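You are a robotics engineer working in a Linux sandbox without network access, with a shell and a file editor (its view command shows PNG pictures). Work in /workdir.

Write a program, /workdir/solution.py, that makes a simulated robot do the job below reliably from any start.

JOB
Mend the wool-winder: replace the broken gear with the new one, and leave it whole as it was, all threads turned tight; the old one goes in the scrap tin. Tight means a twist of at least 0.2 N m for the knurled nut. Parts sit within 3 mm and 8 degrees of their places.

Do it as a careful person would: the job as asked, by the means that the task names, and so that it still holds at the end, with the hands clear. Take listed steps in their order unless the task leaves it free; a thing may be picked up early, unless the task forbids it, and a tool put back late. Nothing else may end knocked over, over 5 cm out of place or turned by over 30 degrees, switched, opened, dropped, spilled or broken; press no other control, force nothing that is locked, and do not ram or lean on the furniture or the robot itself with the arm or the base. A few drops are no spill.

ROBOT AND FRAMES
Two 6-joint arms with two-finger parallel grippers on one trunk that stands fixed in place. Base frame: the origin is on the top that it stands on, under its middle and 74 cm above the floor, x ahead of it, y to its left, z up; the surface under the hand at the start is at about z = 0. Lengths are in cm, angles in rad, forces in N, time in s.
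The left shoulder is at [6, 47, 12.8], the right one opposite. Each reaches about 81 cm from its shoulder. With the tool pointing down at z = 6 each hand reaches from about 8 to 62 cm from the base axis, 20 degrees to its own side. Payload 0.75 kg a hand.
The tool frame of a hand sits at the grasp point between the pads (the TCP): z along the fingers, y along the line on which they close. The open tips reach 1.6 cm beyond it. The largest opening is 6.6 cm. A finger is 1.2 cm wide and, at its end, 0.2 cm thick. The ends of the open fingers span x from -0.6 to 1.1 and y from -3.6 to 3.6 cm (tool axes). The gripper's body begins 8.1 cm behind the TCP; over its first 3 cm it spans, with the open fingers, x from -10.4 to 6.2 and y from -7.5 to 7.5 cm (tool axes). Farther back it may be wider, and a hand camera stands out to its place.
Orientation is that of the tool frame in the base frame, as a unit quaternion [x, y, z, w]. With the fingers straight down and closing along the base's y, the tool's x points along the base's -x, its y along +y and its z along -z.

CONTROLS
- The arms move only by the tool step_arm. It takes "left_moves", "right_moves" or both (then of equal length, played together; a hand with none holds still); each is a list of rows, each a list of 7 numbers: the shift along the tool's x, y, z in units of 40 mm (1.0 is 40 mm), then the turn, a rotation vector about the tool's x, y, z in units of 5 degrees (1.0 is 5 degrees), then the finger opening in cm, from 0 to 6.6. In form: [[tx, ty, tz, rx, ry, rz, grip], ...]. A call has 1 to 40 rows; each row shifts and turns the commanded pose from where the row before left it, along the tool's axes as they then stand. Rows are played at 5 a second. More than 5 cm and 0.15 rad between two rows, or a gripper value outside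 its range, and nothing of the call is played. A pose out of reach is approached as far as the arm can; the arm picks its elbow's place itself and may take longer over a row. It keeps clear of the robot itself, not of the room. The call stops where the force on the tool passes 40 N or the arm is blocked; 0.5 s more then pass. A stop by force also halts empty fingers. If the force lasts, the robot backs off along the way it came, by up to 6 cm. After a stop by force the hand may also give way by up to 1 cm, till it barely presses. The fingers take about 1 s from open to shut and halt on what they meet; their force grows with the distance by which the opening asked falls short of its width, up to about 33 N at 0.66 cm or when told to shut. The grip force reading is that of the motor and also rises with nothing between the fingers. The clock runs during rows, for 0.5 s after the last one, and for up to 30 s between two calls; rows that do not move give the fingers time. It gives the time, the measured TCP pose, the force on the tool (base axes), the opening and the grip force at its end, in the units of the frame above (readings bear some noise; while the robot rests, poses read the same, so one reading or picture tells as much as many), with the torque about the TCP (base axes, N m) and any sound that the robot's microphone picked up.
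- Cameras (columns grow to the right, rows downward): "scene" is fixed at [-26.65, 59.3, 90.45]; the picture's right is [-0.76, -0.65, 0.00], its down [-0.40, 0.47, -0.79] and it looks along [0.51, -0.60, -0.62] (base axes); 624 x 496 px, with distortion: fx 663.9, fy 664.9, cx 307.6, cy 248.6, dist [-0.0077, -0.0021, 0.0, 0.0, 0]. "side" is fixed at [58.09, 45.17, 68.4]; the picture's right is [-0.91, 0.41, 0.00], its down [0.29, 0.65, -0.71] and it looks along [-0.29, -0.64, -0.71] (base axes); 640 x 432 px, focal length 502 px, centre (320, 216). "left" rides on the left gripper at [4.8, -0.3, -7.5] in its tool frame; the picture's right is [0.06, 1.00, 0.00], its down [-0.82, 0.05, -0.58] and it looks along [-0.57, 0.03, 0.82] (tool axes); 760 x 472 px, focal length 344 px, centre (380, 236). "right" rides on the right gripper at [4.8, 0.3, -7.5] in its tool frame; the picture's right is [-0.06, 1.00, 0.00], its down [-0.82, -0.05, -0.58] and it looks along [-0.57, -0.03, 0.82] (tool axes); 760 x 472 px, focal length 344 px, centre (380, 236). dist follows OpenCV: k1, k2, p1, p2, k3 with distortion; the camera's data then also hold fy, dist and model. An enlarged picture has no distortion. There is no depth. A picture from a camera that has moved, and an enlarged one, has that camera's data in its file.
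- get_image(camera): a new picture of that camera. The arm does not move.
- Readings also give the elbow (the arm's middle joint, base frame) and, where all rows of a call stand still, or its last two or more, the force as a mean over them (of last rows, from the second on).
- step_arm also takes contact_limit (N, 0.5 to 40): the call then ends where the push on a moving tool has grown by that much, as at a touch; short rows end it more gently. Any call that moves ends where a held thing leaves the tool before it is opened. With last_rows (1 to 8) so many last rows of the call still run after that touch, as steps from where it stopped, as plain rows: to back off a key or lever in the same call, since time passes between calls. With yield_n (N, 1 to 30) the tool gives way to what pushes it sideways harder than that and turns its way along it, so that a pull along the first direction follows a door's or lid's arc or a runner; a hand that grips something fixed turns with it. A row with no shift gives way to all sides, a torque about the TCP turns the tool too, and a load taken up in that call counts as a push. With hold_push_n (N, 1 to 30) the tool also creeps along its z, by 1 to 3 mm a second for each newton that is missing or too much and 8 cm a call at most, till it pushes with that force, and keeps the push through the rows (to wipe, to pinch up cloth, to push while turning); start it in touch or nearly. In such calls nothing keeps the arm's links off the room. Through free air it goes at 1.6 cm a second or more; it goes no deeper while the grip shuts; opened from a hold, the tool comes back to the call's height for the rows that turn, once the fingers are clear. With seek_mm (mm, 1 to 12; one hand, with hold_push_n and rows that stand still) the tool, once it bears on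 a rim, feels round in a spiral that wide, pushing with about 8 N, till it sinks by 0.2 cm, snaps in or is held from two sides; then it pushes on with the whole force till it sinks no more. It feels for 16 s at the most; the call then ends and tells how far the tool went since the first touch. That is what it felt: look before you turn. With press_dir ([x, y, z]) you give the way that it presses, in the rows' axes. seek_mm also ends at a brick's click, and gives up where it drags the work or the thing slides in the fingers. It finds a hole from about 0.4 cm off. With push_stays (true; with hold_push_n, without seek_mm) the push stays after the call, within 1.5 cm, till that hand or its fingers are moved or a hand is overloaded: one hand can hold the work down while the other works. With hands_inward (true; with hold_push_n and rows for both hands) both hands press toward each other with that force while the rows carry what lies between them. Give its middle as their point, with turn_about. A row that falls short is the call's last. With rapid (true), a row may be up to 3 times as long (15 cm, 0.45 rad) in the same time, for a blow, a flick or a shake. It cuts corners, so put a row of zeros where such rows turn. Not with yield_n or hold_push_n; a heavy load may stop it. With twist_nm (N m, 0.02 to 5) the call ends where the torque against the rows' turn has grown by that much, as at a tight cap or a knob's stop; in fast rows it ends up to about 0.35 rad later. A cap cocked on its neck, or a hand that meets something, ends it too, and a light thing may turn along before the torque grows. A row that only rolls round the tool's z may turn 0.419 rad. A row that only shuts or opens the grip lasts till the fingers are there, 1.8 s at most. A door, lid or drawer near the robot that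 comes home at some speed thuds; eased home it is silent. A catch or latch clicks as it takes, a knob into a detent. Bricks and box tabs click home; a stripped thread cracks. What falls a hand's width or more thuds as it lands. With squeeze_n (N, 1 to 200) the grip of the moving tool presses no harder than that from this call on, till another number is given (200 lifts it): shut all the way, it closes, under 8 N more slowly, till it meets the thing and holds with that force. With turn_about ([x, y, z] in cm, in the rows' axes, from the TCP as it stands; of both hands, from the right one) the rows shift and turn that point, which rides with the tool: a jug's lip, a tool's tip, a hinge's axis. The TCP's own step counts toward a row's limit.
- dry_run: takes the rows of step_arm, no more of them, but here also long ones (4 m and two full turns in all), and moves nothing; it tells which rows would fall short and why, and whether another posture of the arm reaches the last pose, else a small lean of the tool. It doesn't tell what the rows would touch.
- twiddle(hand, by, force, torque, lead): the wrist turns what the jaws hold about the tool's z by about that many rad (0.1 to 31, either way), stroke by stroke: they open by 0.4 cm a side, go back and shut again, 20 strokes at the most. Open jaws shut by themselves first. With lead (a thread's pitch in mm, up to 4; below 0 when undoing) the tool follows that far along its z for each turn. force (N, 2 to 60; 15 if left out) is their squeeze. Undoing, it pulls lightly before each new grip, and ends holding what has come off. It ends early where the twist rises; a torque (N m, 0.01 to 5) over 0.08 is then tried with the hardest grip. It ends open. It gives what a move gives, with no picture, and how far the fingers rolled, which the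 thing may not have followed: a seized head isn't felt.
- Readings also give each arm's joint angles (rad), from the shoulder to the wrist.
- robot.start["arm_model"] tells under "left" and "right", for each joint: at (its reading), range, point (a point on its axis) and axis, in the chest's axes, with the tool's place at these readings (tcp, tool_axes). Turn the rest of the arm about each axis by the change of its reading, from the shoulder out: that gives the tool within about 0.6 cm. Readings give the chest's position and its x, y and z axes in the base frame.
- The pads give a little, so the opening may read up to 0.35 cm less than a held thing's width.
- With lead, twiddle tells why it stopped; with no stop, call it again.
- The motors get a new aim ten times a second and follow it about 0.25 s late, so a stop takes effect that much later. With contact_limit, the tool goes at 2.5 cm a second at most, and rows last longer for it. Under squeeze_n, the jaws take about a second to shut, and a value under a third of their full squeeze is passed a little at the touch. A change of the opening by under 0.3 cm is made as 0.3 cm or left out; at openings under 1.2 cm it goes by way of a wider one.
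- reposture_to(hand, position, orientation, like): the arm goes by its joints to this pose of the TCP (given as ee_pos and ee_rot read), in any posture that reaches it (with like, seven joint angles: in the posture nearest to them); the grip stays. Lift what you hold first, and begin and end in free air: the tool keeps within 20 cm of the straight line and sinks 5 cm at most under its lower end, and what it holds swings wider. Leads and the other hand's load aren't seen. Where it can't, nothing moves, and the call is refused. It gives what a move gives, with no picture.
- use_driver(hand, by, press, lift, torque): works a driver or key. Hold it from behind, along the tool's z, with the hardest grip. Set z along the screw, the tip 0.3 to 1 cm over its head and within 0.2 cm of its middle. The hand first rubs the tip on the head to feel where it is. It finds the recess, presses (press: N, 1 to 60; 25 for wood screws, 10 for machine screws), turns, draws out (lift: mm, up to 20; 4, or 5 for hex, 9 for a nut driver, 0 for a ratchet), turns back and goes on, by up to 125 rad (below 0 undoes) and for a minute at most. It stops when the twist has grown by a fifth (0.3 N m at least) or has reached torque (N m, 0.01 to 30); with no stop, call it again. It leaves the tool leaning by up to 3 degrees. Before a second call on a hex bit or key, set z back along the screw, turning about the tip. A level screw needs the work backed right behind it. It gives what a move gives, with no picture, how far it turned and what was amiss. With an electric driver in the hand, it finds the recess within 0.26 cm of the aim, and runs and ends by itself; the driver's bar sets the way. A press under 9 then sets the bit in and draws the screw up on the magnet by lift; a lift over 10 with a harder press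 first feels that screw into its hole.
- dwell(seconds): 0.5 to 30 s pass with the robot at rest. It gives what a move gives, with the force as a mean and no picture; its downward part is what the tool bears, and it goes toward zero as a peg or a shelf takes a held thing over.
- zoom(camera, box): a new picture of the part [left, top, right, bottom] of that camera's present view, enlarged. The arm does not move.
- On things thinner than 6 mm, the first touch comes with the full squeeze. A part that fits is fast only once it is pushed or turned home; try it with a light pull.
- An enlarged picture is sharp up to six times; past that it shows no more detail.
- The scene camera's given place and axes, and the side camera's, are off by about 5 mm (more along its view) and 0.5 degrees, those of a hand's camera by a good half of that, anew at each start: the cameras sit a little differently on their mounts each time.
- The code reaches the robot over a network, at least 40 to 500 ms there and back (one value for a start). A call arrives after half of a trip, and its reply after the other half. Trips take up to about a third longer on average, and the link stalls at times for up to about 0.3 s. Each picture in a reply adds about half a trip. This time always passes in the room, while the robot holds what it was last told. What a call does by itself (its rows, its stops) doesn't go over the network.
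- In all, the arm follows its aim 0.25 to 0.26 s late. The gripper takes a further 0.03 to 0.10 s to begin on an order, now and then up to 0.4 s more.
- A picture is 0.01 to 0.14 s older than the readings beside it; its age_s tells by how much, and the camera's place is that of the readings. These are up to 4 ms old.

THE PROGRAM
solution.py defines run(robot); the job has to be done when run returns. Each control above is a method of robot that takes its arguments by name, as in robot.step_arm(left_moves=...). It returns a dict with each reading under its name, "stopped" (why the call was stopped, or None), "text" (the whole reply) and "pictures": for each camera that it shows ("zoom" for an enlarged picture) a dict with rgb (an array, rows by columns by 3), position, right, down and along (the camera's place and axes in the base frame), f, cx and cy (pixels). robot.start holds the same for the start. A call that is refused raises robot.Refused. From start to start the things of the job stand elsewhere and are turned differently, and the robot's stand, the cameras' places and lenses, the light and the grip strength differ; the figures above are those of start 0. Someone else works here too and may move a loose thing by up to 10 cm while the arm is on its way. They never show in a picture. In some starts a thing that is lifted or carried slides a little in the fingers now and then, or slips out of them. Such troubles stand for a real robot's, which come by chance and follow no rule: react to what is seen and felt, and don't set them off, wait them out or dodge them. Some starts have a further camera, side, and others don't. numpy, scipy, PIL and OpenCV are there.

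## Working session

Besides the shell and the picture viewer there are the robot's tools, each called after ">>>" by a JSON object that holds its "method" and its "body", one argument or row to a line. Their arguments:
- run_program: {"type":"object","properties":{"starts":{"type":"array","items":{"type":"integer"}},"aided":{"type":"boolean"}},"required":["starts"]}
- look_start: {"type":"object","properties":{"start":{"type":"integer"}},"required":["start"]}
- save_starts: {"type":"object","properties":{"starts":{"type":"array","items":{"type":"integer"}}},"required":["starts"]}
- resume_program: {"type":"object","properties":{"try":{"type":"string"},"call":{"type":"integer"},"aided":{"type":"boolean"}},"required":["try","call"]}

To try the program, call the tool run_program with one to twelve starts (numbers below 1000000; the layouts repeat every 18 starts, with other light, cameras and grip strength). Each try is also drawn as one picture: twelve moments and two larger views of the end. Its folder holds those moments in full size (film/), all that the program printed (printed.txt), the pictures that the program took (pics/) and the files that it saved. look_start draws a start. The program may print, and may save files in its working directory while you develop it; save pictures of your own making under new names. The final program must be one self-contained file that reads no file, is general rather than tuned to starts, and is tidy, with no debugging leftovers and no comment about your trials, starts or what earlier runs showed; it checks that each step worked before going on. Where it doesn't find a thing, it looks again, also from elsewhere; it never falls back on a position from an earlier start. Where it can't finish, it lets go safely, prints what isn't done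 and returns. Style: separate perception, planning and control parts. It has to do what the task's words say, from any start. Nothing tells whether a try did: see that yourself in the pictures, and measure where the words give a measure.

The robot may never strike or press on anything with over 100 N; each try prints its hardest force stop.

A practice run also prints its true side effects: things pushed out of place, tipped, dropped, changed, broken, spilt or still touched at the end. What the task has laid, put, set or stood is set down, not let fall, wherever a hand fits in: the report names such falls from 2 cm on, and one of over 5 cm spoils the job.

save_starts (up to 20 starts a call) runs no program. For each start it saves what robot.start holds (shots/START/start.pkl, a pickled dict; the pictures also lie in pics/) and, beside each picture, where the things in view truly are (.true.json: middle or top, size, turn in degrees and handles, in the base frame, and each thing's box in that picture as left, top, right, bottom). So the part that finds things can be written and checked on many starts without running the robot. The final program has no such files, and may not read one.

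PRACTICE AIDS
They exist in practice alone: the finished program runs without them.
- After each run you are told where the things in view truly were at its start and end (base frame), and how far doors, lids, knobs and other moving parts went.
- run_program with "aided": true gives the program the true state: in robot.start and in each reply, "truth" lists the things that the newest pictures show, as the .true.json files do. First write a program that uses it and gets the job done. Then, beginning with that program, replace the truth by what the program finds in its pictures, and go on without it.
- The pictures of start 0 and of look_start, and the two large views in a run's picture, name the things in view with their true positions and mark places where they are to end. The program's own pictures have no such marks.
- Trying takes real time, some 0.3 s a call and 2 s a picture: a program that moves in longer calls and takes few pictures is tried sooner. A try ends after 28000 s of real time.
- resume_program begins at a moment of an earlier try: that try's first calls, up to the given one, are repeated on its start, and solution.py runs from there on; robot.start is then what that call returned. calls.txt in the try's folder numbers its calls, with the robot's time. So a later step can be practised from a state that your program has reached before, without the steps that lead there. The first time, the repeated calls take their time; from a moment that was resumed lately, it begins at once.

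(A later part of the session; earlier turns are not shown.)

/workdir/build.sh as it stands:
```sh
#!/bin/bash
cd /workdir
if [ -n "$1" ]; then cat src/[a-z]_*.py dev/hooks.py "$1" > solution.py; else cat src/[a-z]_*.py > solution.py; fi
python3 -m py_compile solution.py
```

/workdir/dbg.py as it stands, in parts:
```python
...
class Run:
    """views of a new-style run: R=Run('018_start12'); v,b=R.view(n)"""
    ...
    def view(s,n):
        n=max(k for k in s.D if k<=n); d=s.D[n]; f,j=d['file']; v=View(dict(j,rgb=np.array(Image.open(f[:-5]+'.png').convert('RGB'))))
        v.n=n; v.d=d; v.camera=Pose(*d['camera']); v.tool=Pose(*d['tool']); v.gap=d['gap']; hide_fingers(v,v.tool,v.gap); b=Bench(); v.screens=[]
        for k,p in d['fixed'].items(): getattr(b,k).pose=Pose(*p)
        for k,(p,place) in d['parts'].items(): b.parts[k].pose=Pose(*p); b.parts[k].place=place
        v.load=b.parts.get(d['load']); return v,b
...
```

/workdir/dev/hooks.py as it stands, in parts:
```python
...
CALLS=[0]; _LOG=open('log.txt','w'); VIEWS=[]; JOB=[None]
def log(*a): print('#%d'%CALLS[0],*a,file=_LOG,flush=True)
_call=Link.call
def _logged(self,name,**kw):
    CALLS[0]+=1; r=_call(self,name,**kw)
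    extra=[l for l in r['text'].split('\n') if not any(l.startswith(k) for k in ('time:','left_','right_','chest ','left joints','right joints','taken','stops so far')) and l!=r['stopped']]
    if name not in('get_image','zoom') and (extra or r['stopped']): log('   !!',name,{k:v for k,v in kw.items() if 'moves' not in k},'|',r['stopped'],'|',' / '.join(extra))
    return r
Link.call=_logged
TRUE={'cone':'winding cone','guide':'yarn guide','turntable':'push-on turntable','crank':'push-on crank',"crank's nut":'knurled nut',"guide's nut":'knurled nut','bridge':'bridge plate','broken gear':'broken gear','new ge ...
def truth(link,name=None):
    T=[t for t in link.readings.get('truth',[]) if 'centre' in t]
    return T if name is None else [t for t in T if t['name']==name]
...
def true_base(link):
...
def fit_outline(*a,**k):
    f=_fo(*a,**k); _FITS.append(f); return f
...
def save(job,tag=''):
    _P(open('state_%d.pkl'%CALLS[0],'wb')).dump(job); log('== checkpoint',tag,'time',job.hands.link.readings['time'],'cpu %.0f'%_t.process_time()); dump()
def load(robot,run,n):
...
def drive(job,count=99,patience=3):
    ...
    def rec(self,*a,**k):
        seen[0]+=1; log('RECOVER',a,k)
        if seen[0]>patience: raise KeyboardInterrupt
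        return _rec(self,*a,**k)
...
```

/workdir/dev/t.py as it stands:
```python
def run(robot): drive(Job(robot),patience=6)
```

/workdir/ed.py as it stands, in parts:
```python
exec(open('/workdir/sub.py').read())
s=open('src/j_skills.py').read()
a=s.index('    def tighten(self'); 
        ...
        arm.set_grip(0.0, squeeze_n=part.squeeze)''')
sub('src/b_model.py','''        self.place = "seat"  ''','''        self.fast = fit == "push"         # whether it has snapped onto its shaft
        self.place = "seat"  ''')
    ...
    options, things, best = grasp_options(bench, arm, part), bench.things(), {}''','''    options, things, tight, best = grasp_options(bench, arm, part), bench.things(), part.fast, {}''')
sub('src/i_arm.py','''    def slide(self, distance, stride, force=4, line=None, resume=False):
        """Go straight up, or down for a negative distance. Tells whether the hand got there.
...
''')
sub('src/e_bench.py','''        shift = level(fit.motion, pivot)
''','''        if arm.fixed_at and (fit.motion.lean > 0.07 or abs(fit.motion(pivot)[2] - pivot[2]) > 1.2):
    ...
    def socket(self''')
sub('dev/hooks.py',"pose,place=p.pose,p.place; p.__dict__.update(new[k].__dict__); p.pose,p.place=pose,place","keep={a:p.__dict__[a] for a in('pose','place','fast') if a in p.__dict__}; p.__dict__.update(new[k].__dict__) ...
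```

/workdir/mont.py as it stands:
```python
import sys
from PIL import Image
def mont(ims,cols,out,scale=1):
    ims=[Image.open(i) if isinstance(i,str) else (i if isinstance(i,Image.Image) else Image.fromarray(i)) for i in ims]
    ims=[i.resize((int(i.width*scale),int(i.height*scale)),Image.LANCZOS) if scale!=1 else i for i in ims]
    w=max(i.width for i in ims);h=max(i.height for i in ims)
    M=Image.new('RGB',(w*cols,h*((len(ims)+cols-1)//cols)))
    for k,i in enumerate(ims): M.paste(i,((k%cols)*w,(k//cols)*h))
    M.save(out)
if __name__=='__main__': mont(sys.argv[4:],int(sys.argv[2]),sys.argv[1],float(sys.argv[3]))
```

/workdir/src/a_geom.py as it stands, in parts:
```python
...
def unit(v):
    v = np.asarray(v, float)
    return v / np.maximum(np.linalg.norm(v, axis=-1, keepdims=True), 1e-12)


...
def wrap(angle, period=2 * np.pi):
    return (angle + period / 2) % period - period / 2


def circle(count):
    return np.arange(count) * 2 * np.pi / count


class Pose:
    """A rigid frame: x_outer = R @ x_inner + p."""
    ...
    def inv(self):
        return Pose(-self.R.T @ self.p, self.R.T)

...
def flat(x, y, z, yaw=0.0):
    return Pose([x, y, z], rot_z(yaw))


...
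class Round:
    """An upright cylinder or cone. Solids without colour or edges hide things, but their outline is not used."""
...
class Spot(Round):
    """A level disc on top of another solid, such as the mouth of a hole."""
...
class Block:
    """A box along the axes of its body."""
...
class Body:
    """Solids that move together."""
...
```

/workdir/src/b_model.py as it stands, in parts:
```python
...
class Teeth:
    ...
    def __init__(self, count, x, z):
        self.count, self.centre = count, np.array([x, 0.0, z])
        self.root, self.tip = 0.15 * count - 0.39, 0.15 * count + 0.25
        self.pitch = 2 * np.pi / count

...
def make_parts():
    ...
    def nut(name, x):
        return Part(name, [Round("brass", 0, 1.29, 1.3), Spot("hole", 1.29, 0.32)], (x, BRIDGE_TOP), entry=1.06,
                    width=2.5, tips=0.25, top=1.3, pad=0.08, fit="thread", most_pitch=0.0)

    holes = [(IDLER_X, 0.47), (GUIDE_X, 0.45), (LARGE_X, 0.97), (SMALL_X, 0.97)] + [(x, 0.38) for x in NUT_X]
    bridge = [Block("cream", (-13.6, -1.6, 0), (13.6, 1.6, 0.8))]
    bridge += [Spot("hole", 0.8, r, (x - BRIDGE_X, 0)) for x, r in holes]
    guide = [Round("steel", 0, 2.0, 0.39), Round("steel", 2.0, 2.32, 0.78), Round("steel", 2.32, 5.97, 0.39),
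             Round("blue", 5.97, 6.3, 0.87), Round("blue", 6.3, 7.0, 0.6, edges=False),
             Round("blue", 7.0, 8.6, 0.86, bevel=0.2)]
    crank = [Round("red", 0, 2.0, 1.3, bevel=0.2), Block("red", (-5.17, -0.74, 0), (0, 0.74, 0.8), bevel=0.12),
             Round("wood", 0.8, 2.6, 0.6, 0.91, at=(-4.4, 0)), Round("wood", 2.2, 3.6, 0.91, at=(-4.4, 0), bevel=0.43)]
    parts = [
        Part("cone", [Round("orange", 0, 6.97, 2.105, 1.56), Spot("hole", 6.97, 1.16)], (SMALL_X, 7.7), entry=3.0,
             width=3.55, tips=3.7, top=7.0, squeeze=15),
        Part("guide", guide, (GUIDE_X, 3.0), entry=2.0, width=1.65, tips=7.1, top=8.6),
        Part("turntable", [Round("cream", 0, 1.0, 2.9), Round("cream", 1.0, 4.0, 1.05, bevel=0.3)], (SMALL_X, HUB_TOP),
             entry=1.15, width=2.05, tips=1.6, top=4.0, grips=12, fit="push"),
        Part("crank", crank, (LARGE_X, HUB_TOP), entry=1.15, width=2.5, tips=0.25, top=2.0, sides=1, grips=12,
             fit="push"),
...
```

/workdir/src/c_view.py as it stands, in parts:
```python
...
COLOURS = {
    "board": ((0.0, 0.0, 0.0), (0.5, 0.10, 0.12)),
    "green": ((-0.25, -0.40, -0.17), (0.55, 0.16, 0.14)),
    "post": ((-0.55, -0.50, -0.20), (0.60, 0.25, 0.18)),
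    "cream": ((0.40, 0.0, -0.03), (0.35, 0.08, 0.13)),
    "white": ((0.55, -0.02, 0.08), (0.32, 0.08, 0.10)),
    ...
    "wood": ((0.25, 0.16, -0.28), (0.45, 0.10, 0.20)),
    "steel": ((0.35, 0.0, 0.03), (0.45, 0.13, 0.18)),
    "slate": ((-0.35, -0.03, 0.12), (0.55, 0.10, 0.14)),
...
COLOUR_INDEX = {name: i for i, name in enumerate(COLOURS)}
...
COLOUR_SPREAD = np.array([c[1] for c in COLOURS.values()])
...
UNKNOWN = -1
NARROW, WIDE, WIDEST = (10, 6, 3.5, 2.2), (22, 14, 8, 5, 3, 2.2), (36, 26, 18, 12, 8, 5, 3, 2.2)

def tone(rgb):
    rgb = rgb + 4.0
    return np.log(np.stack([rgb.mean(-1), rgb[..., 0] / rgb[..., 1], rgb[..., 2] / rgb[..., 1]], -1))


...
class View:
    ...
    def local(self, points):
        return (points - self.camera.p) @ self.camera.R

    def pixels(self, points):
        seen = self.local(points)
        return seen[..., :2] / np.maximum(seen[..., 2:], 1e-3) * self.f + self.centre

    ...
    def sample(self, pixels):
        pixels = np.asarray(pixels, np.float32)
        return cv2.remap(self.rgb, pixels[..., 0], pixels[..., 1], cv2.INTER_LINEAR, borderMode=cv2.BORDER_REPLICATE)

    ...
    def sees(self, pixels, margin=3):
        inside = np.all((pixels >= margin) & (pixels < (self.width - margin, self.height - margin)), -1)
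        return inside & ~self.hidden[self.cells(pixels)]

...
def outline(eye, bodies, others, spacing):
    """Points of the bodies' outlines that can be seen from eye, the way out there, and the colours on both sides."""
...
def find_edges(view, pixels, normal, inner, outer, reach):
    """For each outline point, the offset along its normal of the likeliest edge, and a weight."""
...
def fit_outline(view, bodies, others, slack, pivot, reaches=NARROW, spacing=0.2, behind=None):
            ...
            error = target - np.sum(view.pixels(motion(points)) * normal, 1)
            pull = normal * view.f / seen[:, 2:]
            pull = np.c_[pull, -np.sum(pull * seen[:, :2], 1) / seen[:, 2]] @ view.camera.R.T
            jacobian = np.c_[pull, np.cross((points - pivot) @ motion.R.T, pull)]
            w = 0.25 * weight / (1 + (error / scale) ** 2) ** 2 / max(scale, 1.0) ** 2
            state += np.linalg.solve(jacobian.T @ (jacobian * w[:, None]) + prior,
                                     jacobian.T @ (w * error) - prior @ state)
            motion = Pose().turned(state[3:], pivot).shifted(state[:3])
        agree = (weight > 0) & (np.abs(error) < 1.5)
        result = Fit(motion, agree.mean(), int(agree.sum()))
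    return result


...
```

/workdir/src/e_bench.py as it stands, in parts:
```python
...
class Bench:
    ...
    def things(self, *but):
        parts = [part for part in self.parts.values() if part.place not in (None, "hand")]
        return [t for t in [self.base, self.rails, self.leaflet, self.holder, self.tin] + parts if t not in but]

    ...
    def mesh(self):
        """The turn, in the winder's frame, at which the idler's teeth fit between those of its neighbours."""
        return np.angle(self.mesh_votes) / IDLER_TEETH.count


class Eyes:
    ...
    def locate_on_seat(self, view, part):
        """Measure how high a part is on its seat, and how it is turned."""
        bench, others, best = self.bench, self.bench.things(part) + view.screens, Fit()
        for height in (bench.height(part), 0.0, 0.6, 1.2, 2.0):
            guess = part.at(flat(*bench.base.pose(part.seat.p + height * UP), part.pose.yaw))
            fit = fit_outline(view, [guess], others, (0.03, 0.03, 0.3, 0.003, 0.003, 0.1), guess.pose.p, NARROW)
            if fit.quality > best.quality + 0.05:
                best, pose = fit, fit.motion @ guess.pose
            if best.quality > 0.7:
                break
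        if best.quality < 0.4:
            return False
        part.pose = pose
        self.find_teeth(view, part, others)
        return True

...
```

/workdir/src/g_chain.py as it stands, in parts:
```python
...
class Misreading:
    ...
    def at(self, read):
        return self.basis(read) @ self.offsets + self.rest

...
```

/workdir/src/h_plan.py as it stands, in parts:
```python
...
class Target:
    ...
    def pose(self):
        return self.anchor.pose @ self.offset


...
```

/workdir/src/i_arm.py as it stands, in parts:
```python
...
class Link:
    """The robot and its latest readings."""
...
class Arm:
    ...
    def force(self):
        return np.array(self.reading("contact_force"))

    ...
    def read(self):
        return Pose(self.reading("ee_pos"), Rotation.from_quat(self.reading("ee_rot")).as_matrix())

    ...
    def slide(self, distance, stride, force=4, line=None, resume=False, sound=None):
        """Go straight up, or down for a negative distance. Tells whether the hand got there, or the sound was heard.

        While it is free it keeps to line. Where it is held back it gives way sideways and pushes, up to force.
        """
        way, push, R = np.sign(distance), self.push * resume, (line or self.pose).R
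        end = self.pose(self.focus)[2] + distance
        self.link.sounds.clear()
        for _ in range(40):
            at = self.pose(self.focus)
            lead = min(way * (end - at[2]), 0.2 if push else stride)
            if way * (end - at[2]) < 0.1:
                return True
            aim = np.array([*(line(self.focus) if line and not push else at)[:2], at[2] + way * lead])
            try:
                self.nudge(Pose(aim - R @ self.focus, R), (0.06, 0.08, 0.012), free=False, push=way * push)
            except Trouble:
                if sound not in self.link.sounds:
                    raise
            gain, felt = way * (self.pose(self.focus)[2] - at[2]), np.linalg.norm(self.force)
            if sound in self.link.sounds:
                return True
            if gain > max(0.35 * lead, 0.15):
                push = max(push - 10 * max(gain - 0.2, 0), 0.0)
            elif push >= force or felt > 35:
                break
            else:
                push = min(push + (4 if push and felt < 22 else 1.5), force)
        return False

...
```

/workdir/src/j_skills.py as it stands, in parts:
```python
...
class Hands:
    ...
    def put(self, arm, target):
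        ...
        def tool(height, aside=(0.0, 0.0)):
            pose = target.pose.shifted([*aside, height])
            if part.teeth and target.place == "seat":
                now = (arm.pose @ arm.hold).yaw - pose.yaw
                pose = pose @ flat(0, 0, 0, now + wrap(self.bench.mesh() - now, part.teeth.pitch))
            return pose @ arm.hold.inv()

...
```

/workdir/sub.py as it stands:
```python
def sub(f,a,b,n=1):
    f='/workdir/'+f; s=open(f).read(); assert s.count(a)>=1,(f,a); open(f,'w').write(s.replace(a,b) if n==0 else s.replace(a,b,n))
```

View /workdir/v/a.png

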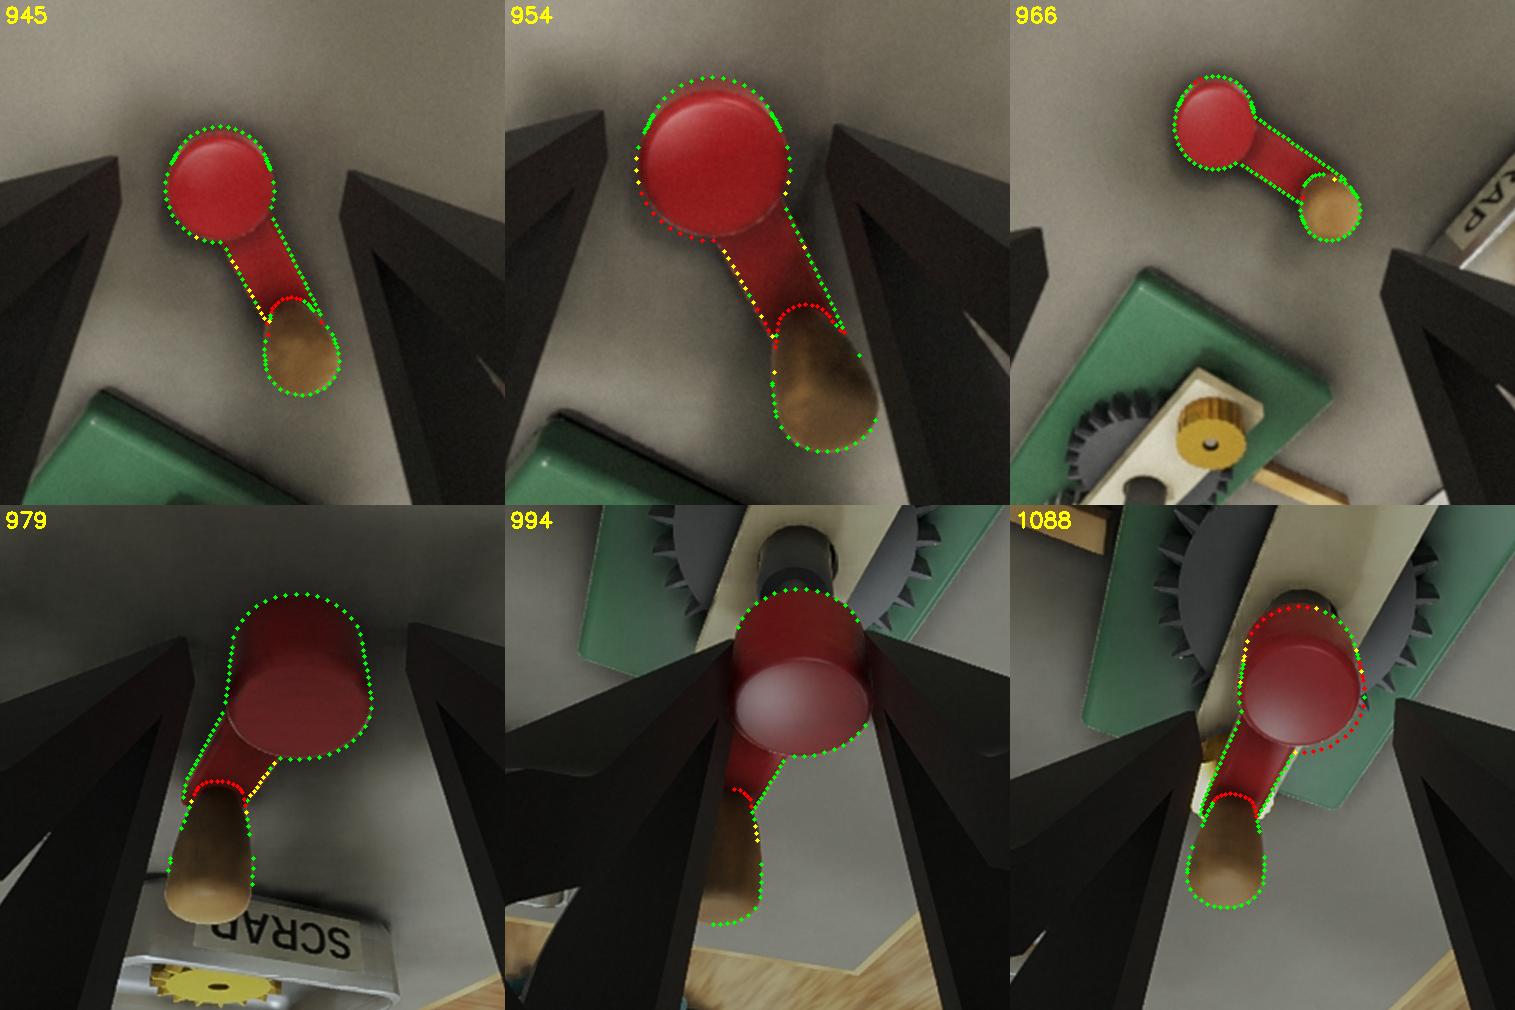

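```bash
cd /workdir && cat > cal2.py <<'E'
exec(open('/workdir/dbg.py').read())
RUNS=[Run(r) for r in ('026_start0','026_start5','026_start10','026_start13')]
def views_of(name,maxd=19,places=('board',),limit=30):
    out=[]
    for R in RUNS:
        for n,d in R.D.items():
            (p,Rm),place=d['parts'][name]
            if place in places and 'file' in d:
                cam=Pose(*d['camera']); l=cam.inv()(p)
                if 5<l[2]<maxd and abs(l[0]/l[2])<.45 and -.6<l[1]/l[2]<.3: out.append((R,n))
    out=[out[i] for i in np.unique(np.linspace(0,len(out)-1,limit).astype(int))]
    return [R.view(n) for R,n in out]
def resid(v,body,others,slack=(.4,.4,.15,.005,.005,.05)):
    f=fit_outline(v,[body],others,slack,body.pose.p,NARROW); body=body.at(f.motion@body.pose)
    P,out,inner,outer=outline(v.camera.p,[body],others,0.15); k=v.sees(v.pixels(P)); P,out,inner,outer=P[k],out[k],inner[k],outer[k]
    sight,px=P-v.camera.p,v.pixels(P); normal=unit((np.cross(np.cross(sight,out),sight)@v.camera.R)[:,:2]/v.f)
    off,w=find_edges(v,px,normal,inner,outer,4.0)
    return body,P,px,normal,off*v.local(P)[:,2]/v.f[0],w,inner,f
def optimise(name,make,x,steps,V):
    def score(x):
        s=[]
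        for v,b in V:
            p=b.parts[name]; _,P,px,nn,e,w,inner,f=resid(v,Body(make(x),p.pose),b.things(p))
            if len(e)>20: s.append(np.mean((w>0)*np.exp(-.5*(e/.025)**2)))
        return np.mean(s)
    x=np.array(x,float); best=score(x); print(best)
    for sc in (2,1,1):
        for i,st in enumerate(steps):
            for sg in (1,-1):
                ok=False
                while st:
                    y=x.copy(); y[i]+=sg*st*sc; s=score(y)
                    if s<=best+.001: break
                    x,best,ok=y,s,True
                if ok: break
        print(x.round(3).tolist(),best,flush=True)
    return x
E
cat > /tmp/a.py <<'E'
exec(open('/workdir/cal2.py').read())
V=views_of('crank',limit=16); print(len(V))
T=[]
for v,b in V:
    p=b.parts['crank']; body,P,px,nn,e,w,inner,f=resid(v,p,b.things(p)); k=inner==COLOUR_INDEX['wood']
    if k.any(): T.append(tone(v.sample((px[k]-3*nn[k])[None]))[0]-v.grey)
T=np.vstack(T); print(T.mean(0),T.std(0))
COLOURS['knob']=(T.mean(0),T.std(0)*1.5); COLOUR_INDEX={name: i for i, name in enumerate(COLOURS)}
COLOUR_MEAN = np.array([c[0] for c in COLOURS.values()]); COLOUR_SPREAD = np.array([c[1] for c in COLOURS.values()])
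def make(x):
    hr,hb,aw,ab,al,k0,k1,kz,kb,kx=x
    return [Round("red",0,2.0,hr,bevel=hb),Block("red",(-al,-aw,0),(0,aw,.8),bevel=ab),Round("knob",.8,kz,k0,k1,at=(-kx,0)),Round("knob",2.2,3.6,k1,at=(-kx,0),bevel=kb)]
optimise('crank',make,[1.3,.2,.7,.12,5.17,.6,.91,2.6,.43,4.4],[.015,.04,.02,.04,.05,.03,.015,.15,.05,.03],V)
E
time python3 /tmp/a.py
```

```text
16
[-0.63  0.33 -0.34] [0.39 0.13 0.08]
0.5402635539428375
[1.27, 0.28, 0.78, 0.12, 5.17, 0.54, 0.91, 2.3, 0.43, 4.4] 0.8182429052807902
[1.285, 0.28, 0.78, 0.12, 5.17, 0.54, 0.91, 2.15, 0.38, 4.4] 0.8284798356737038
[1.285, 0.28, 0.78, 0.12, 5.17, 0.51, 0.91, 2.0, 0.38, 4.4] 0.8315840636489593
real	0m23.817s
user	0m23.651s
sys	0m0.147s
```

```bash
cd /workdir && python3 - <<'E'
exec(open('/workdir/sub.py').read())
sub('src/c_view.py','''    "steel":''','''    "knob": ((-0.45, 0.30, -0.34), (0.60, 0.18, 0.20)),
    "steel":''')
E
cat > /tmp/a.py <<'E'
exec(open('/workdir/cal2.py').read())
V=views_of('crank',limit=20)
def make(x):
    hr,hb,aw,ab,al,k0,k1,kz,kb,kx,k2=x
    return [Round("red",0,2.0,hr,bevel=hb),Block("red",(-al,-aw,0),(0,aw,.8),bevel=ab),Round("knob",.8,kz,k0,k2,at=(-kx,0)),Round("knob",kz-kb,3.6,k1,at=(-kx,0),bevel=kb)]
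optimise('crank',make,[1.285,.28,.78,.12,5.17,.54,.91,2.3,.38,4.4,.91],[.01,.04,.015,.04,.05,.03,.015,.15,.05,.03,.02],V)
V=views_of('turntable',limit=20); print(len(V))
optimise('turntable',lambda x:[Round("cream",0,x[0],x[1],bevel=x[2]),Round("cream",1.0,x[3],x[4],x[5],bevel=x[6])],[1,2.9,0.0,4,1.05,1.05,.3],[.03,.015,.04,.03,.015,.015,.04],V)
E
cat > /tmp/b.py <<'E'
exec(open('/workdir/cal2.py').read())
for name,col in (('new gear','white'),('broken gear','yellow')):
  V=views_of(name,limit=16,places=('board','seat','tin'),maxd=16); print(name,len(V))
  optimise(name,lambda x:[Round("any",0,1.19,2.65,edges=False),Spot(col,1.2,x[0]),Spot("hole",1.205,x[1])],[2.01,.43],[.01,.015],V)
V=views_of("guide's nut",limit=16,maxd=16); print(len(V))
optimise("guide's nut",lambda x:[Round("brass",0,x[0],x[1],bevel=x[2]),Spot("hole",x[0],x[3])],[1.29,1.3,0,.32],[.02,.01,.03,.015],V)
V=views_of("guide",limit=16,maxd=19,places=('holder','seat')); print(len(V))
def make(x):
    return [Round("steel", 0, 2.0, 0.39), Round("steel", 2.0, x[0], x[1]), Round("steel", x[0], x[2], x[3]),
             Round("blue", x[2], x[4], x[5]), Round("blue", x[4], x[6], x[7], edges=False), Round("blue", x[6], 8.6, x[8], bevel=x[9])]
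optimise("guide",make,[2.32,.78,5.97,.39,6.3,.87,7,.6,.86,.2],[.04,.015,.04,.01,.05,.015,.1,.05,.01,.04],V)
E
(python3 /tmp/a.py > /tmp/a.out &  python3 /tmp/b.py; wait); cat /tmp/a.out
```

```text
new gear 16
0.42849362114184747
[2.01, 0.43] 0.42849362114184747
[2.02, 0.415] 0.43371898712862167
[2.0, 0.415] 0.44294173532782516
broken gear 16Traceback (most recent call last):
  File "/tmp/a.py", line 6, in <module>
    optimise('crank',make,[1.285,.28,.78,.12,5.17,.54,.91,2.3,.38,4.4,.91],[.01,.04,.015,.04,.05,.03,.015,.15,.05,.03,.02],V)
    ~~~~~~~~^^^^^^^^^^^^^^^^^^^^^^^^^^^^^^^^^^^^^^^^^^^^^^^^^^^^^^^^^^^^^^^^^^^^^^^^^^^^^^^^^^^^^^^^^^^^^^^^^^^^^^^^^^^^^^^^^
  File "<string>", line 26, in optimise
  File "<string>", line 23, in score
  File "<string>", line 17, in resid
  File "/workdir/src/c_view.py", line 141, in find_edges
    profile = sum(view.sample(line + k * across) for k in (-1.2, 0, 1.2)) / 3
              ~~~^^^^^^^^^^^^^^^^^^^^^^^^^^^^^^^^^^^^^^^^^^^^^^^^^^^^^^^^
  File "/workdir/src/c_view.py", line 141, in <genexpr>
    profile = sum(view.sample(line + k * across) for k in (-1.2, 0, 1.2)) / 3
                  ~~~~~~~~~~~^^^^^^^^^^^^^^^^^^^
  File "/workdir/src/c_view.py", line 77, in sample
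    return cv2.remap(self.rgb, pixels[..., 0], pixels[..., 1], cv2.INTER_LINEAR, borderMode=cv2.BORDER_REPLICATE)
           ~~~~~~~~~^^^^^^^^^^^^^^^^^^^^^^^^^^^^^^^^^^^^^^^^^^^^^^^^^^^^^^^^^^^^^^^^^^^^^^^^^^^^^^^^^^^^^^^^^^^^^
cv2.error: OpenCV(4.12.0) /io/opencv/modules/imgproc/src/imgwarp.cpp:1703: error: (-215:Assertion failed) !_map1.empty() in function 'remap'

Traceback (most recent call last):
  File "/tmp/b.py", line 4, in <module>
    optimise(name,lambda x:[Round("any",0,1.19,2.65,edges=False),Spot(col,1.2,x[0]),Spot("hole",1.205,x[1])],[2.01,.43],[.01,.015],V)
    ~~~~~~~~^^^^^^^^^^^^^^^^^^^^^^^^^^^^^^^^^^^^^^^^^^^^^^^^^^^^^^^^^^^^^^^^^^^^^^^^^^^^^^^^^^^^^^^^^^^^^^^^^^^^^^^^^^^^^^^^^^^^^^^^^
  File "<string>", line 26, in optimise
  File "<string>", line 23, in score
  File "<string>", line 17, in resid
  File "/workdir/src/c_view.py", line 141, in find_edges
    profile = sum(view.sample(line + k * across) for k in (-1.2, 0, 1.2)) / 3
              ~~~^^^^^^^^^^^^^^^^^^^^^^^^^^^^^^^^^^^^^^^^^^^^^^^^^^^^^^^^
  File "/workdir/src/c_view.py", line 141, in <genexpr>
    profile = sum(view.sample(line + k * across) for k in (-1.2, 0, 1.2)) / 3
                  ~~~~~~~~~~~^^^^^^^^^^^^^^^^^^^
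  File "/workdir/src/c_view.py", line 77, in sample
    return cv2.remap(self.rgb, pixels[..., 0], pixels[..., 1], cv2.INTER_LINEAR, borderMode=cv2.BORDER_REPLICATE)
           ~~~~~~~~~^^^^^^^^^^^^^^^^^^^^^^^^^^^^^^^^^^^^^^^^^^^^^^^^^^^^^^^^^^^^^^^^^^^^^^^^^^^^^^^^^^^^^^^^^^^^^
cv2.error: OpenCV(4.12.0) /io/opencv/modules/imgproc/src/imgwarp.cpp:1703: error: (-215:Assertion failed) !_map1.empty() in function 'remap'
```

```bash
cd /workdir && python3 - <<'E'
exec(open('/workdir/sub.py').read())
sub('cal2.py','''    out=[out[i] for i in np.unique(np.linspace(0,len(out)-1,limit).astype(int))]
    return [R.view(n) for R,n in out]''','''    V=[]
    for i in np.random.RandomState(0).permutation(len(out)):
        v,b=out[i][0].view(out[i][1]); p=b.parts[name]
        if v.load: continue
        f=fit_outline(v,[p],b.things(p),(.4,.4,.15,.005,.005,.05),p.pose.p,NARROW)
        if f.share>.45 and f.count>35: V.append((v,b))
        if len(V)>=limit: break
    return V''')
E
(python3 /tmp/a.py > /tmp/a.out &  python3 /tmp/b.py; wait); cat /tmp/a.out
```

```text
new gear 16
0.7747516932133055
[2.03, 0.43] 0.7893406897579325
[2.03, 0.43] 0.7893406897579325
[2.03, 0.43] 0.7893406897579325
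broken gear 16
0.8015360817401367
[2.01, 0.43] 0.8015360817401367
[2.02, 0.43] 0.8039753682923065
[2.02, 0.43] 0.8039753682923065
14
0.8371195168437191
[1.29, 1.3, 0.0, 0.32] 0.8371195168437191
[1.27, 1.3, 0.0, 0.32] 0.8400056365348302
[1.27, 1.3, 0.0, 0.32] 0.8400056365348302
16
0.6333310019435467
[2.4, 0.78, 5.97, 0.39, 6.3, 0.9, 7.0, 0.5, 0.86, 0.28] 0.6494836385756555
[2.32, 0.78, 5.97, 0.39, 6.25, 0.9, 7.0, 0.5, 0.87, 0.28] 0.6699449310399433
[2.28, 0.78, 5.97, 0.39, 6.25, 0.9, 7.0, 0.5, 0.87, 0.28] 0.6714823986530919
0.8192492762145751
[1.285, 0.28, 0.78, 0.12, 5.17, 0.54, 0.88, 2.3, 0.38, 4.4, 0.87] 0.8347270041754598
[1.275, 0.28, 0.78, 0.16, 5.22, 0.54, 0.88, 2.15, 0.38, 4.4, 0.89] 0.8492913469873478
[1.275, 0.28, 0.78, 0.16, 5.22, 0.54, 0.88, 2.15, 0.43, 4.4, 0.89] 0.8524885185690031
16
0.8069889238074457
[1.0, 2.9, 0.0, 4.0, 1.05, 1.05, 0.3] 0.8069889238074457
[1.0, 2.9, 0.0, 4.0, 1.05, 1.05, 0.3] 0.8069889238074457
[1.0, 2.9, 0.0, 4.0, 1.05, 1.05, 0.3] 0.8069889238074457
```

```bash
cd /workdir && for s in 0 5 10 13; do stat -c '%y %n' runs/026_start$s/state_12.pkl runs/026_start$s/state_4??.pkl runs/026_start$s/log.txt | cut -c12-19,36- | tr '\n' ' '; echo; done; df -h /workdir | tail -1; du -sh runs/026_start0; free -g | head -2
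```

```text
03:04:25 runs/026_start0/state_12.pkl 03:24:09 runs/026_start0/state_407.pkl 03:25:34 runs/026_start0/state_445.pkl 03:59:00 runs/026_start0/log.txt 
03:04:23 runs/026_start5/state_12.pkl 03:19:12 runs/026_start5/state_417.pkl 03:20:06 runs/026_start5/state_449.pkl 04:00:56 runs/026_start5/log.txt 
03:04:19 runs/026_start10/state_12.pkl 03:22:01 runs/026_start10/state_419.pkl 03:22:53 runs/026_start10/log.txt 
03:04:23 runs/026_start13/state_12.pkl 03:24:43 runs/026_start13/state_416.pkl 03:26:05 runs/026_start13/state_458.pkl 03:53:07 runs/026_start13/log.txt 
/dev/vda        252G  2.8G   79G   4% /
114M	runs/026_start0
               total        used        free      shared  buff/cache   available
Mem:               3           0           3           0           0           3
```

```bash
cd /workdir && python3 - <<'E'
exec(open('/workdir/sub.py').read())
sub('src/b_model.py','0.15 * count - 0.39,','0.15 * count - 0.37,')
sub('src/b_model.py','''Round("blue", 5.97, 6.3, 0.87), Round("blue", 6.3, 7.0, 0.6, edges=False),
             Round("blue", 7.0, 8.6, 0.86, bevel=0.2)]''','''Round("blue", 5.97, 6.25, 0.9), Round("blue", 6.25, 7.0, 0.5, edges=False),
             Round("blue", 7.0, 8.6, 0.87, bevel=0.28)]''')
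sub('src/b_model.py','''[Round("red", 0, 2.0, 1.3, bevel=0.2), Block("red", (-5.17, -0.74, 0), (0, 0.74, 0.8), bevel=0.12),
             Round("wood", 0.8, 2.6, 0.6, 0.91, at=(-4.4, 0)), Round("wood", 2.2, 3.6, 0.91, at=(-4.4, 0), bevel=0.43)]''',
'''[Round("red", 0, 2.0, 1.28, bevel=0.28), Block("red", (-5.2, -0.78, 0), (0, 0.78, 0.8), bevel=0.16),
             Round("knob", 0.8, 2.15, 0.54, 0.89, at=(-4.4, 0)), Round("knob", 1.72, 3.6, 0.88, at=(-4.4, 0), bevel=0.43)]''')
sub('src/c_view.py','NARROW, WIDE, WIDEST = (10, 6, 3.5, 2.2), (22, 14, 8, 5, 3, 2.2), (36, 26, 18, 12, 8, 5, 3, 2.2)',
 'NARROW, WIDE, WIDEST = (10, 6, 4, 2.7), (22, 14, 8, 5, 3.5, 2.7), (36, 26, 18, 12, 8, 5, 3.5, 2.7)')
sub('src/c_view.py','(np.abs(error) < 1.5)','(np.abs(error) < 1.2 + 8 / np.maximum(seen[:, 2], 8))')
sub('src/e_bench.py','(0.03, 0.03, 0.3, 0.003, 0.003, 0.1)','(0.07, 0.07, 0.3, 0.005, 0.005, 0.1)')
sub('src/j_skills.py','''                now = (arm.pose @ arm.hold).yaw - pose.yaw
                pose = pose @ flat(0, 0, 0, now + wrap(self.bench.mesh() - now, part.teeth.pitch))''',
'''                now = np.clip(wrap((arm.pose @ arm.hold).yaw - pose.yaw), -0.1, 0.1)
                pose = pose @ flat(0, 0, 0, now + wrap(self.bench.mesh() - now, part.teeth.pitch))''')
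sub('src/i_arm.py','''            elif push >= force or felt > 35:
                break
            else:
                push = min(push + (4 if push and felt < 22 else 1.5), force)''','''            elif felt > 35 or push >= force + 6 * (-way * self.force[2] < force + 3):
                break
            else:
                push += 4 if 0 < push < force - 4 and felt < 22 else 2''')
sub('dev/hooks.py','''    return r
Link.call=_logged''','''    if r['stopped'] and 'left the tool' in r['stopped']:
        for arm in self.arms:
            if arm.load:
                log('SLIP',arm.load.name,'part at',(arm.pose@arm.hold).p,'hand',arm.pose.p)
                for cam in ('scene','side',arm.side):
                    if cam in self.robot.start['pictures']:
                        CALLS[0]+=1; self.robot.get_image(camera=cam) if 0 else _call(self,'get_image',camera=cam); W=true_base(self)
                        log('SLIP truth',cam,[(t['centre'],W and W.inv()(t['centre']),t['tilt']) for t in truth(self,TRUE[arm.load.name])])
    return r
Link.call=_logged''')
sub('dev/hooks.py',"seen[0]+=1; log('RECOVER',a,k)","seen[0]+=1; log('RECOVER',a,k); save(self,'recover')")
sub('dev/hooks.py',"'cpu %.0f'%_t.process_time())","'cpu %.0f'%_t.process_time(),'mem',__import__('resource').getrusage(0).ru_maxrss//1024)")
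E
grep -n "grips" src/*.py; cat t2.py | head -50
```

```text
src/b_model.py:68:                 fit="loose", teeth=None, grips=None, most_pitch=0.6):
src/b_model.py:79:        self.grips = grips or sides       # the number of turns at which the fingers can take it
src/b_model.py:108:             entry=1.15, width=2.05, tips=1.6, top=4.0, grips=12, fit="push"),
src/b_model.py:109:        Part("crank", crank, (LARGE_X, HUB_TOP), entry=1.15, width=2.5, tips=0.25, top=2.0, sides=1, grips=12,
src/b_model.py:113:             grips=2, most_pitch=0.4),
src/h_plan.py:67:    for pitch, turn in itertools.product(PITCHES, circle(part.grips)):
exec(open('dbg.py').read())
class FR:
    def __init__(s,n): s.start=shot(n)
def sim(s,draw=None):
    W,B,tin,D=shot_layout(s); link=Link(FR(s)); arms=[Arm(link,'left'),Arm(link,'right')]; b=Bench()
    b.move(b.winder(),W@b.base.pose.inv()); b.move([b.board,b.rails,b.leaflet,b.holder,b.tin],B@b.board.pose.inv())
    g=b.parts['new gear']; g.pose=flat(*D['new gear']['centre'][:2],.9,np.radians(D['new gear']['yaw'])); g.place='board'
    out=[]; t0=time.time(); P=b.parts; reserve_room(b,arms)
    steps=[('cone','board'),('guide','holder'),('turntable','board'),('crank','board'),("crank's nut",'board'),("guide's nut",'board'),('bridge','board'),('broken gear','tin'),('new gear','seat'),('bridge','seat'),("crank's nut",'seat'),("guide's nut",'seat'),('guide','seat'),('crank','seat'),('turntable','seat'),('cone','seat')]
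    for n,place in steps:
        p=P[n]
        for k in range(3):
            try: m=plan_move(b,arms,p,place)
            except Trouble as t: out.append('FAIL:'+n); break
            pitch=np.degrees(np.arccos(-m.grasp.R[2,2]))
            out.append(n[:2]+':'+m.arm.side[0]+('%d'%round(pitch) if pitch>1 else '')+('' if m.target.place==place else '*')+('' if not m.hold else '[u%.0f t%.0f]'%(W.inv()(m.hold(FINGER_END))[0],np.degrees(np.arccos(-m.hold.R[2,2])))))
            p.pose=m.target.pose; p.place=m.target.place; b.reserved.pop(p,None)
            if p.place==place: break
        if n=='broken gear' and draw is not None:
            im=np.full((400,480,3),255,'uint8')
            for k,t in enumerate(b.things()+[b.board]):
                pts=t.skin(); pts=pts if t is not b.board else B(np.array([[x,y,0] for x in np.arange(-36,37,.5) for y in(-26,26)]+[[x,y,0] for x in(-36,36) for y in np.arange(-26,27,.5)]))
                for q in pts: cv2.circle(im,(int(240-q[1]*4.5),int(330-q[0]*4.5)),1,[(200,0,0),(0,150,0),(0,0,200),(150,150,0),(0,150,150),(150,0,150)][k%6],-1)
            cv2.putText(im,str(s),(5,20),0,.7,(0,0,0)); draw.append(im[60:320])
    print(s,' '.join(out),'%.0fs'%(time.time()-t0),flush=True)
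ims=[]
for s in (map(int,sys.argv[1:]) if len(sys.argv)>1 else range(18)): sim(s,ims)
mont(ims,3,'v/a.png',1)
```

```bash
cd /workdir && python3 - <<'E'
exec(open('/workdir/sub.py').read())
sub('src/b_model.py','''        self.grips = grips or sides       # the number of turns at which the fingers can take it''','''        self.grips = circle(sides) if grips is None else grips    # the turns at which the fingers can take it''')
sub('src/b_model.py','''top=4.0, grips=12, fit="push"),''','''top=4.0, grips=circle(12), fit="push"),''')
sub('src/b_model.py','''sides=1, grips=12,
             fit="push"),''','''sides=1,
             grips=np.add.outer(circle(2), [-0.3, 0.0, 0.3]).ravel(), fit="push"),''')
sub('src/b_model.py','grips=2,','grips=circle(2),')
sub('src/h_plan.py','circle(part.grips)','part.grips')
E
(python3 t2.py 0 1 2 3 4 5 6 7 8 > /tmp/a.out & python3 t2.py 9 10 11 12 13 14 15 16 17 > /tmp/b.out; wait); cat /tmp/a.out /tmp/b.out
```

```text
0 co:r gu:r tu:r[u-7 t26] cr:l23[u-4 t37] cr:l gu:r br:r br:r* br:l ne:r br:r cr:l gu:r gu:r cr:l*[u-4 t26] cr:l*[u-4 t26] cr:l*[u-4 t26] tu:r[u-2 t26] co:r 18s
1 co:r gu:r tu:r[u-7 t37] cr:l23[u-4 t37] cr:r gu:r br:r br:r* br:l ne:r br:r cr:r gu:r gu:r cr:l*[u-4 t26] cr:l*[u-4 t26] cr:l*[u-4 t26] tu:r[u-4 t26] co:r 9s
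2 co:r gu:r tu:r[u-7 t26] cr:l23[u-4 t37] cr:l gu:r br:r br:l ne:r br:r cr:l gu:r gu:r cr:l[u-4 t26] tu:r[u-2 t26] co:r 25s
3 co:l gu:r11 tu:l[u11 t37] cr:l11[u-2 t57] cr:l gu:l br:l br:l ne:l23 br:l cr:l gu:l gu:r11 cr:l[u-2 t37] FAIL:turntable co:l 60s
4 co:r gu:r tu:r[u-7 t26] cr:l23[u-4 t37] cr:l gu:r br:r br:r* br:l ne:r br:r cr:l gu:r gu:r cr:l[u-4 t26] tu:r[u-2 t26] co:r 17s
5 co:r gu:r tu:r[u-7 t26] cr:l23[u-4 t37] cr:l gu:r br:r br:r* br:l ne:r br:r cr:l gu:r gu:r cr:l*[u-4 t26] cr:l*[u-4 t26] cr:l*[u-4 t26] tu:r[u-2 t26] co:r 14s
6 co:r gu:r tu:r[u-7 t26] cr:l23[u-4 t37] cr:l gu:r br:r br:l11 ne:r br:r cr:l gu:r gu:r cr:l[u-4 t26] tu:r[u-2 t26] co:r 22s
7 co:r gu:r tu:r[u-7 t26] cr:l23[u-4 t37] cr:l gu:r br:r br:r11* br:l ne:r br:r cr:l gu:r gu:r cr:l*[u-4 t26] cr:l*[u-4 t26] cr:l*[u-4 t26] tu:r[u-2 t26] co:r 15s
8 co:r gu:r tu:r[u-7 t26] cr:l23[u-4 t37] cr:l gu:r br:r br:l ne:r br:r cr:l gu:r gu:r cr:l[u-4 t26] tu:r[u-2 t26] co:r 22s
9 co:r gu:r tu:l11[u11 t37] cr:l23[u-4 t37] cr:l gu:r br:r br:l ne:r br:r cr:l gu:r gu:r FAIL:crank FAIL:turntable co:r 84s
10 co:r gu:r tu:r[u-7 t26] cr:l23[u-4 t37] cr:l gu:r br:r br:l ne:r br:r cr:l gu:r gu:r cr:l[u-4 t26] tu:r[u-2 t26] co:r 22s
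11 co:r gu:r tu:l23[u11 t26] cr:l23[u-4 t37] cr:l gu:r br:r br:l ne:r br:r cr:l gu:r gu:r FAIL:crank tu:r34[u-2 t26] co:r 76s
12 co:r gu:r tu:l11[u11 t37] cr:l23[u-4 t37] cr:l gu:r br:r br:l ne:r br:r cr:l gu:r gu:r cr:l[u-4 t26] FAIL:turntable co:r 67s
13 co:r gu:r tu:l11[u11 t37] cr:l23[u-4 t37] cr:l gu:r br:r br:l ne:r br:r cr:l gu:r gu:r cr:l[u-4 t26] FAIL:turntable co:r 74s
14 co:r gu:r tu:r[u-7 t26] cr:l23[u-4 t37] cr:l gu:r br:r br:l ne:r br:r cr:l gu:r gu:r cr:l[u-4 t26] tu:r[u-2 t26] co:r 20s
15 co:r gu:r tu:l11[u11 t37] cr:l23[u-4 t37] cr:l gu:r br:r br:l ne:l br:r cr:l gu:r gu:r cr:l[u-4 t26] FAIL:turntable co:r 64s
16 co:r gu:r tu:r[u-7 t26] cr:l23[u-4 t37] cr:l gu:r br:r br:l11 ne:r br:r cr:l gu:r gu:r cr:l[u-4 t26] tu:r[u-7 t26] co:r 36s
17 co:r gu:r tu:l23[u11 t26] cr:l23[u-4 t37] cr:l gu:r br:r br:l11 ne:r br:r cr:l gu:r gu:r cr:l[u-4 t26] FAIL:turntable co:r 66s
```

```bash
cd /workdir && sed -i 's/p.pose=m.target.pose; p.place/p.fast=False; p.pose=m.target.pose; p.place/' t2.py && (python3 t2.py 0 1 2 3 4 5 6 7 8 > /tmp/a.out & python3 t2.py 9 10 11 12 13 14 15 16 17 > /tmp/b.out; wait); cat /tmp/a.out /tmp/b.out | sed -E 's/^([0-9]+) .* ne:/\1 ne:/'; echo "def run(robot): drive(Job(robot),patience=10)" > dev/t.py && ./build.sh dev/t.py
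```

```text
0 ne:r br:r cr:l gu:r gu:r cr:l11 tu:r co:r 14s
1 ne:r br:r cr:r gu:r gu:r cr:l23 tu:r co:r 7s
2 ne:r br:r cr:l gu:r gu:r cr:l tu:r co:r 26s
3 ne:l23 br:l cr:l gu:l gu:r11 cr:l tu:l co:l 14s
4 ne:r br:r cr:l gu:r gu:r cr:l tu:r co:r 16s
5 ne:r br:r cr:l gu:r gu:r cr:l23 tu:r co:r 12s
6 ne:r br:r cr:l gu:r gu:r cr:l tu:r co:r 23s
7 ne:r br:r cr:l gu:r gu:r cr:l11 tu:r co:r 15s
8 ne:r br:r cr:l gu:r gu:r cr:l tu:r co:r 24s
9 ne:r br:r cr:l gu:r gu:r cr:l23 tu:l11 co:r 19s
10 ne:r br:r cr:l gu:r gu:r cr:l tu:r co:r 21s
11 ne:r br:r cr:l gu:r gu:r cr:l23 tu:l11 co:r 19s
12 ne:r br:r cr:l gu:r gu:r cr:l tu:l11 co:r 22s
13 ne:r br:r cr:l gu:r gu:r cr:l tu:l11 co:r 23s
14 ne:r br:r cr:l gu:r gu:r cr:l tu:r co:r 22s
15 ne:l br:r cr:l gu:r gu:r cr:l tu:l co:r 24s
16 ne:r br:r cr:l gu:r gu:r cr:l tu:r co:r 16s
17 ne:r br:r cr:l gu:r gu:r cr:l tu:l23 co:r 21s
```

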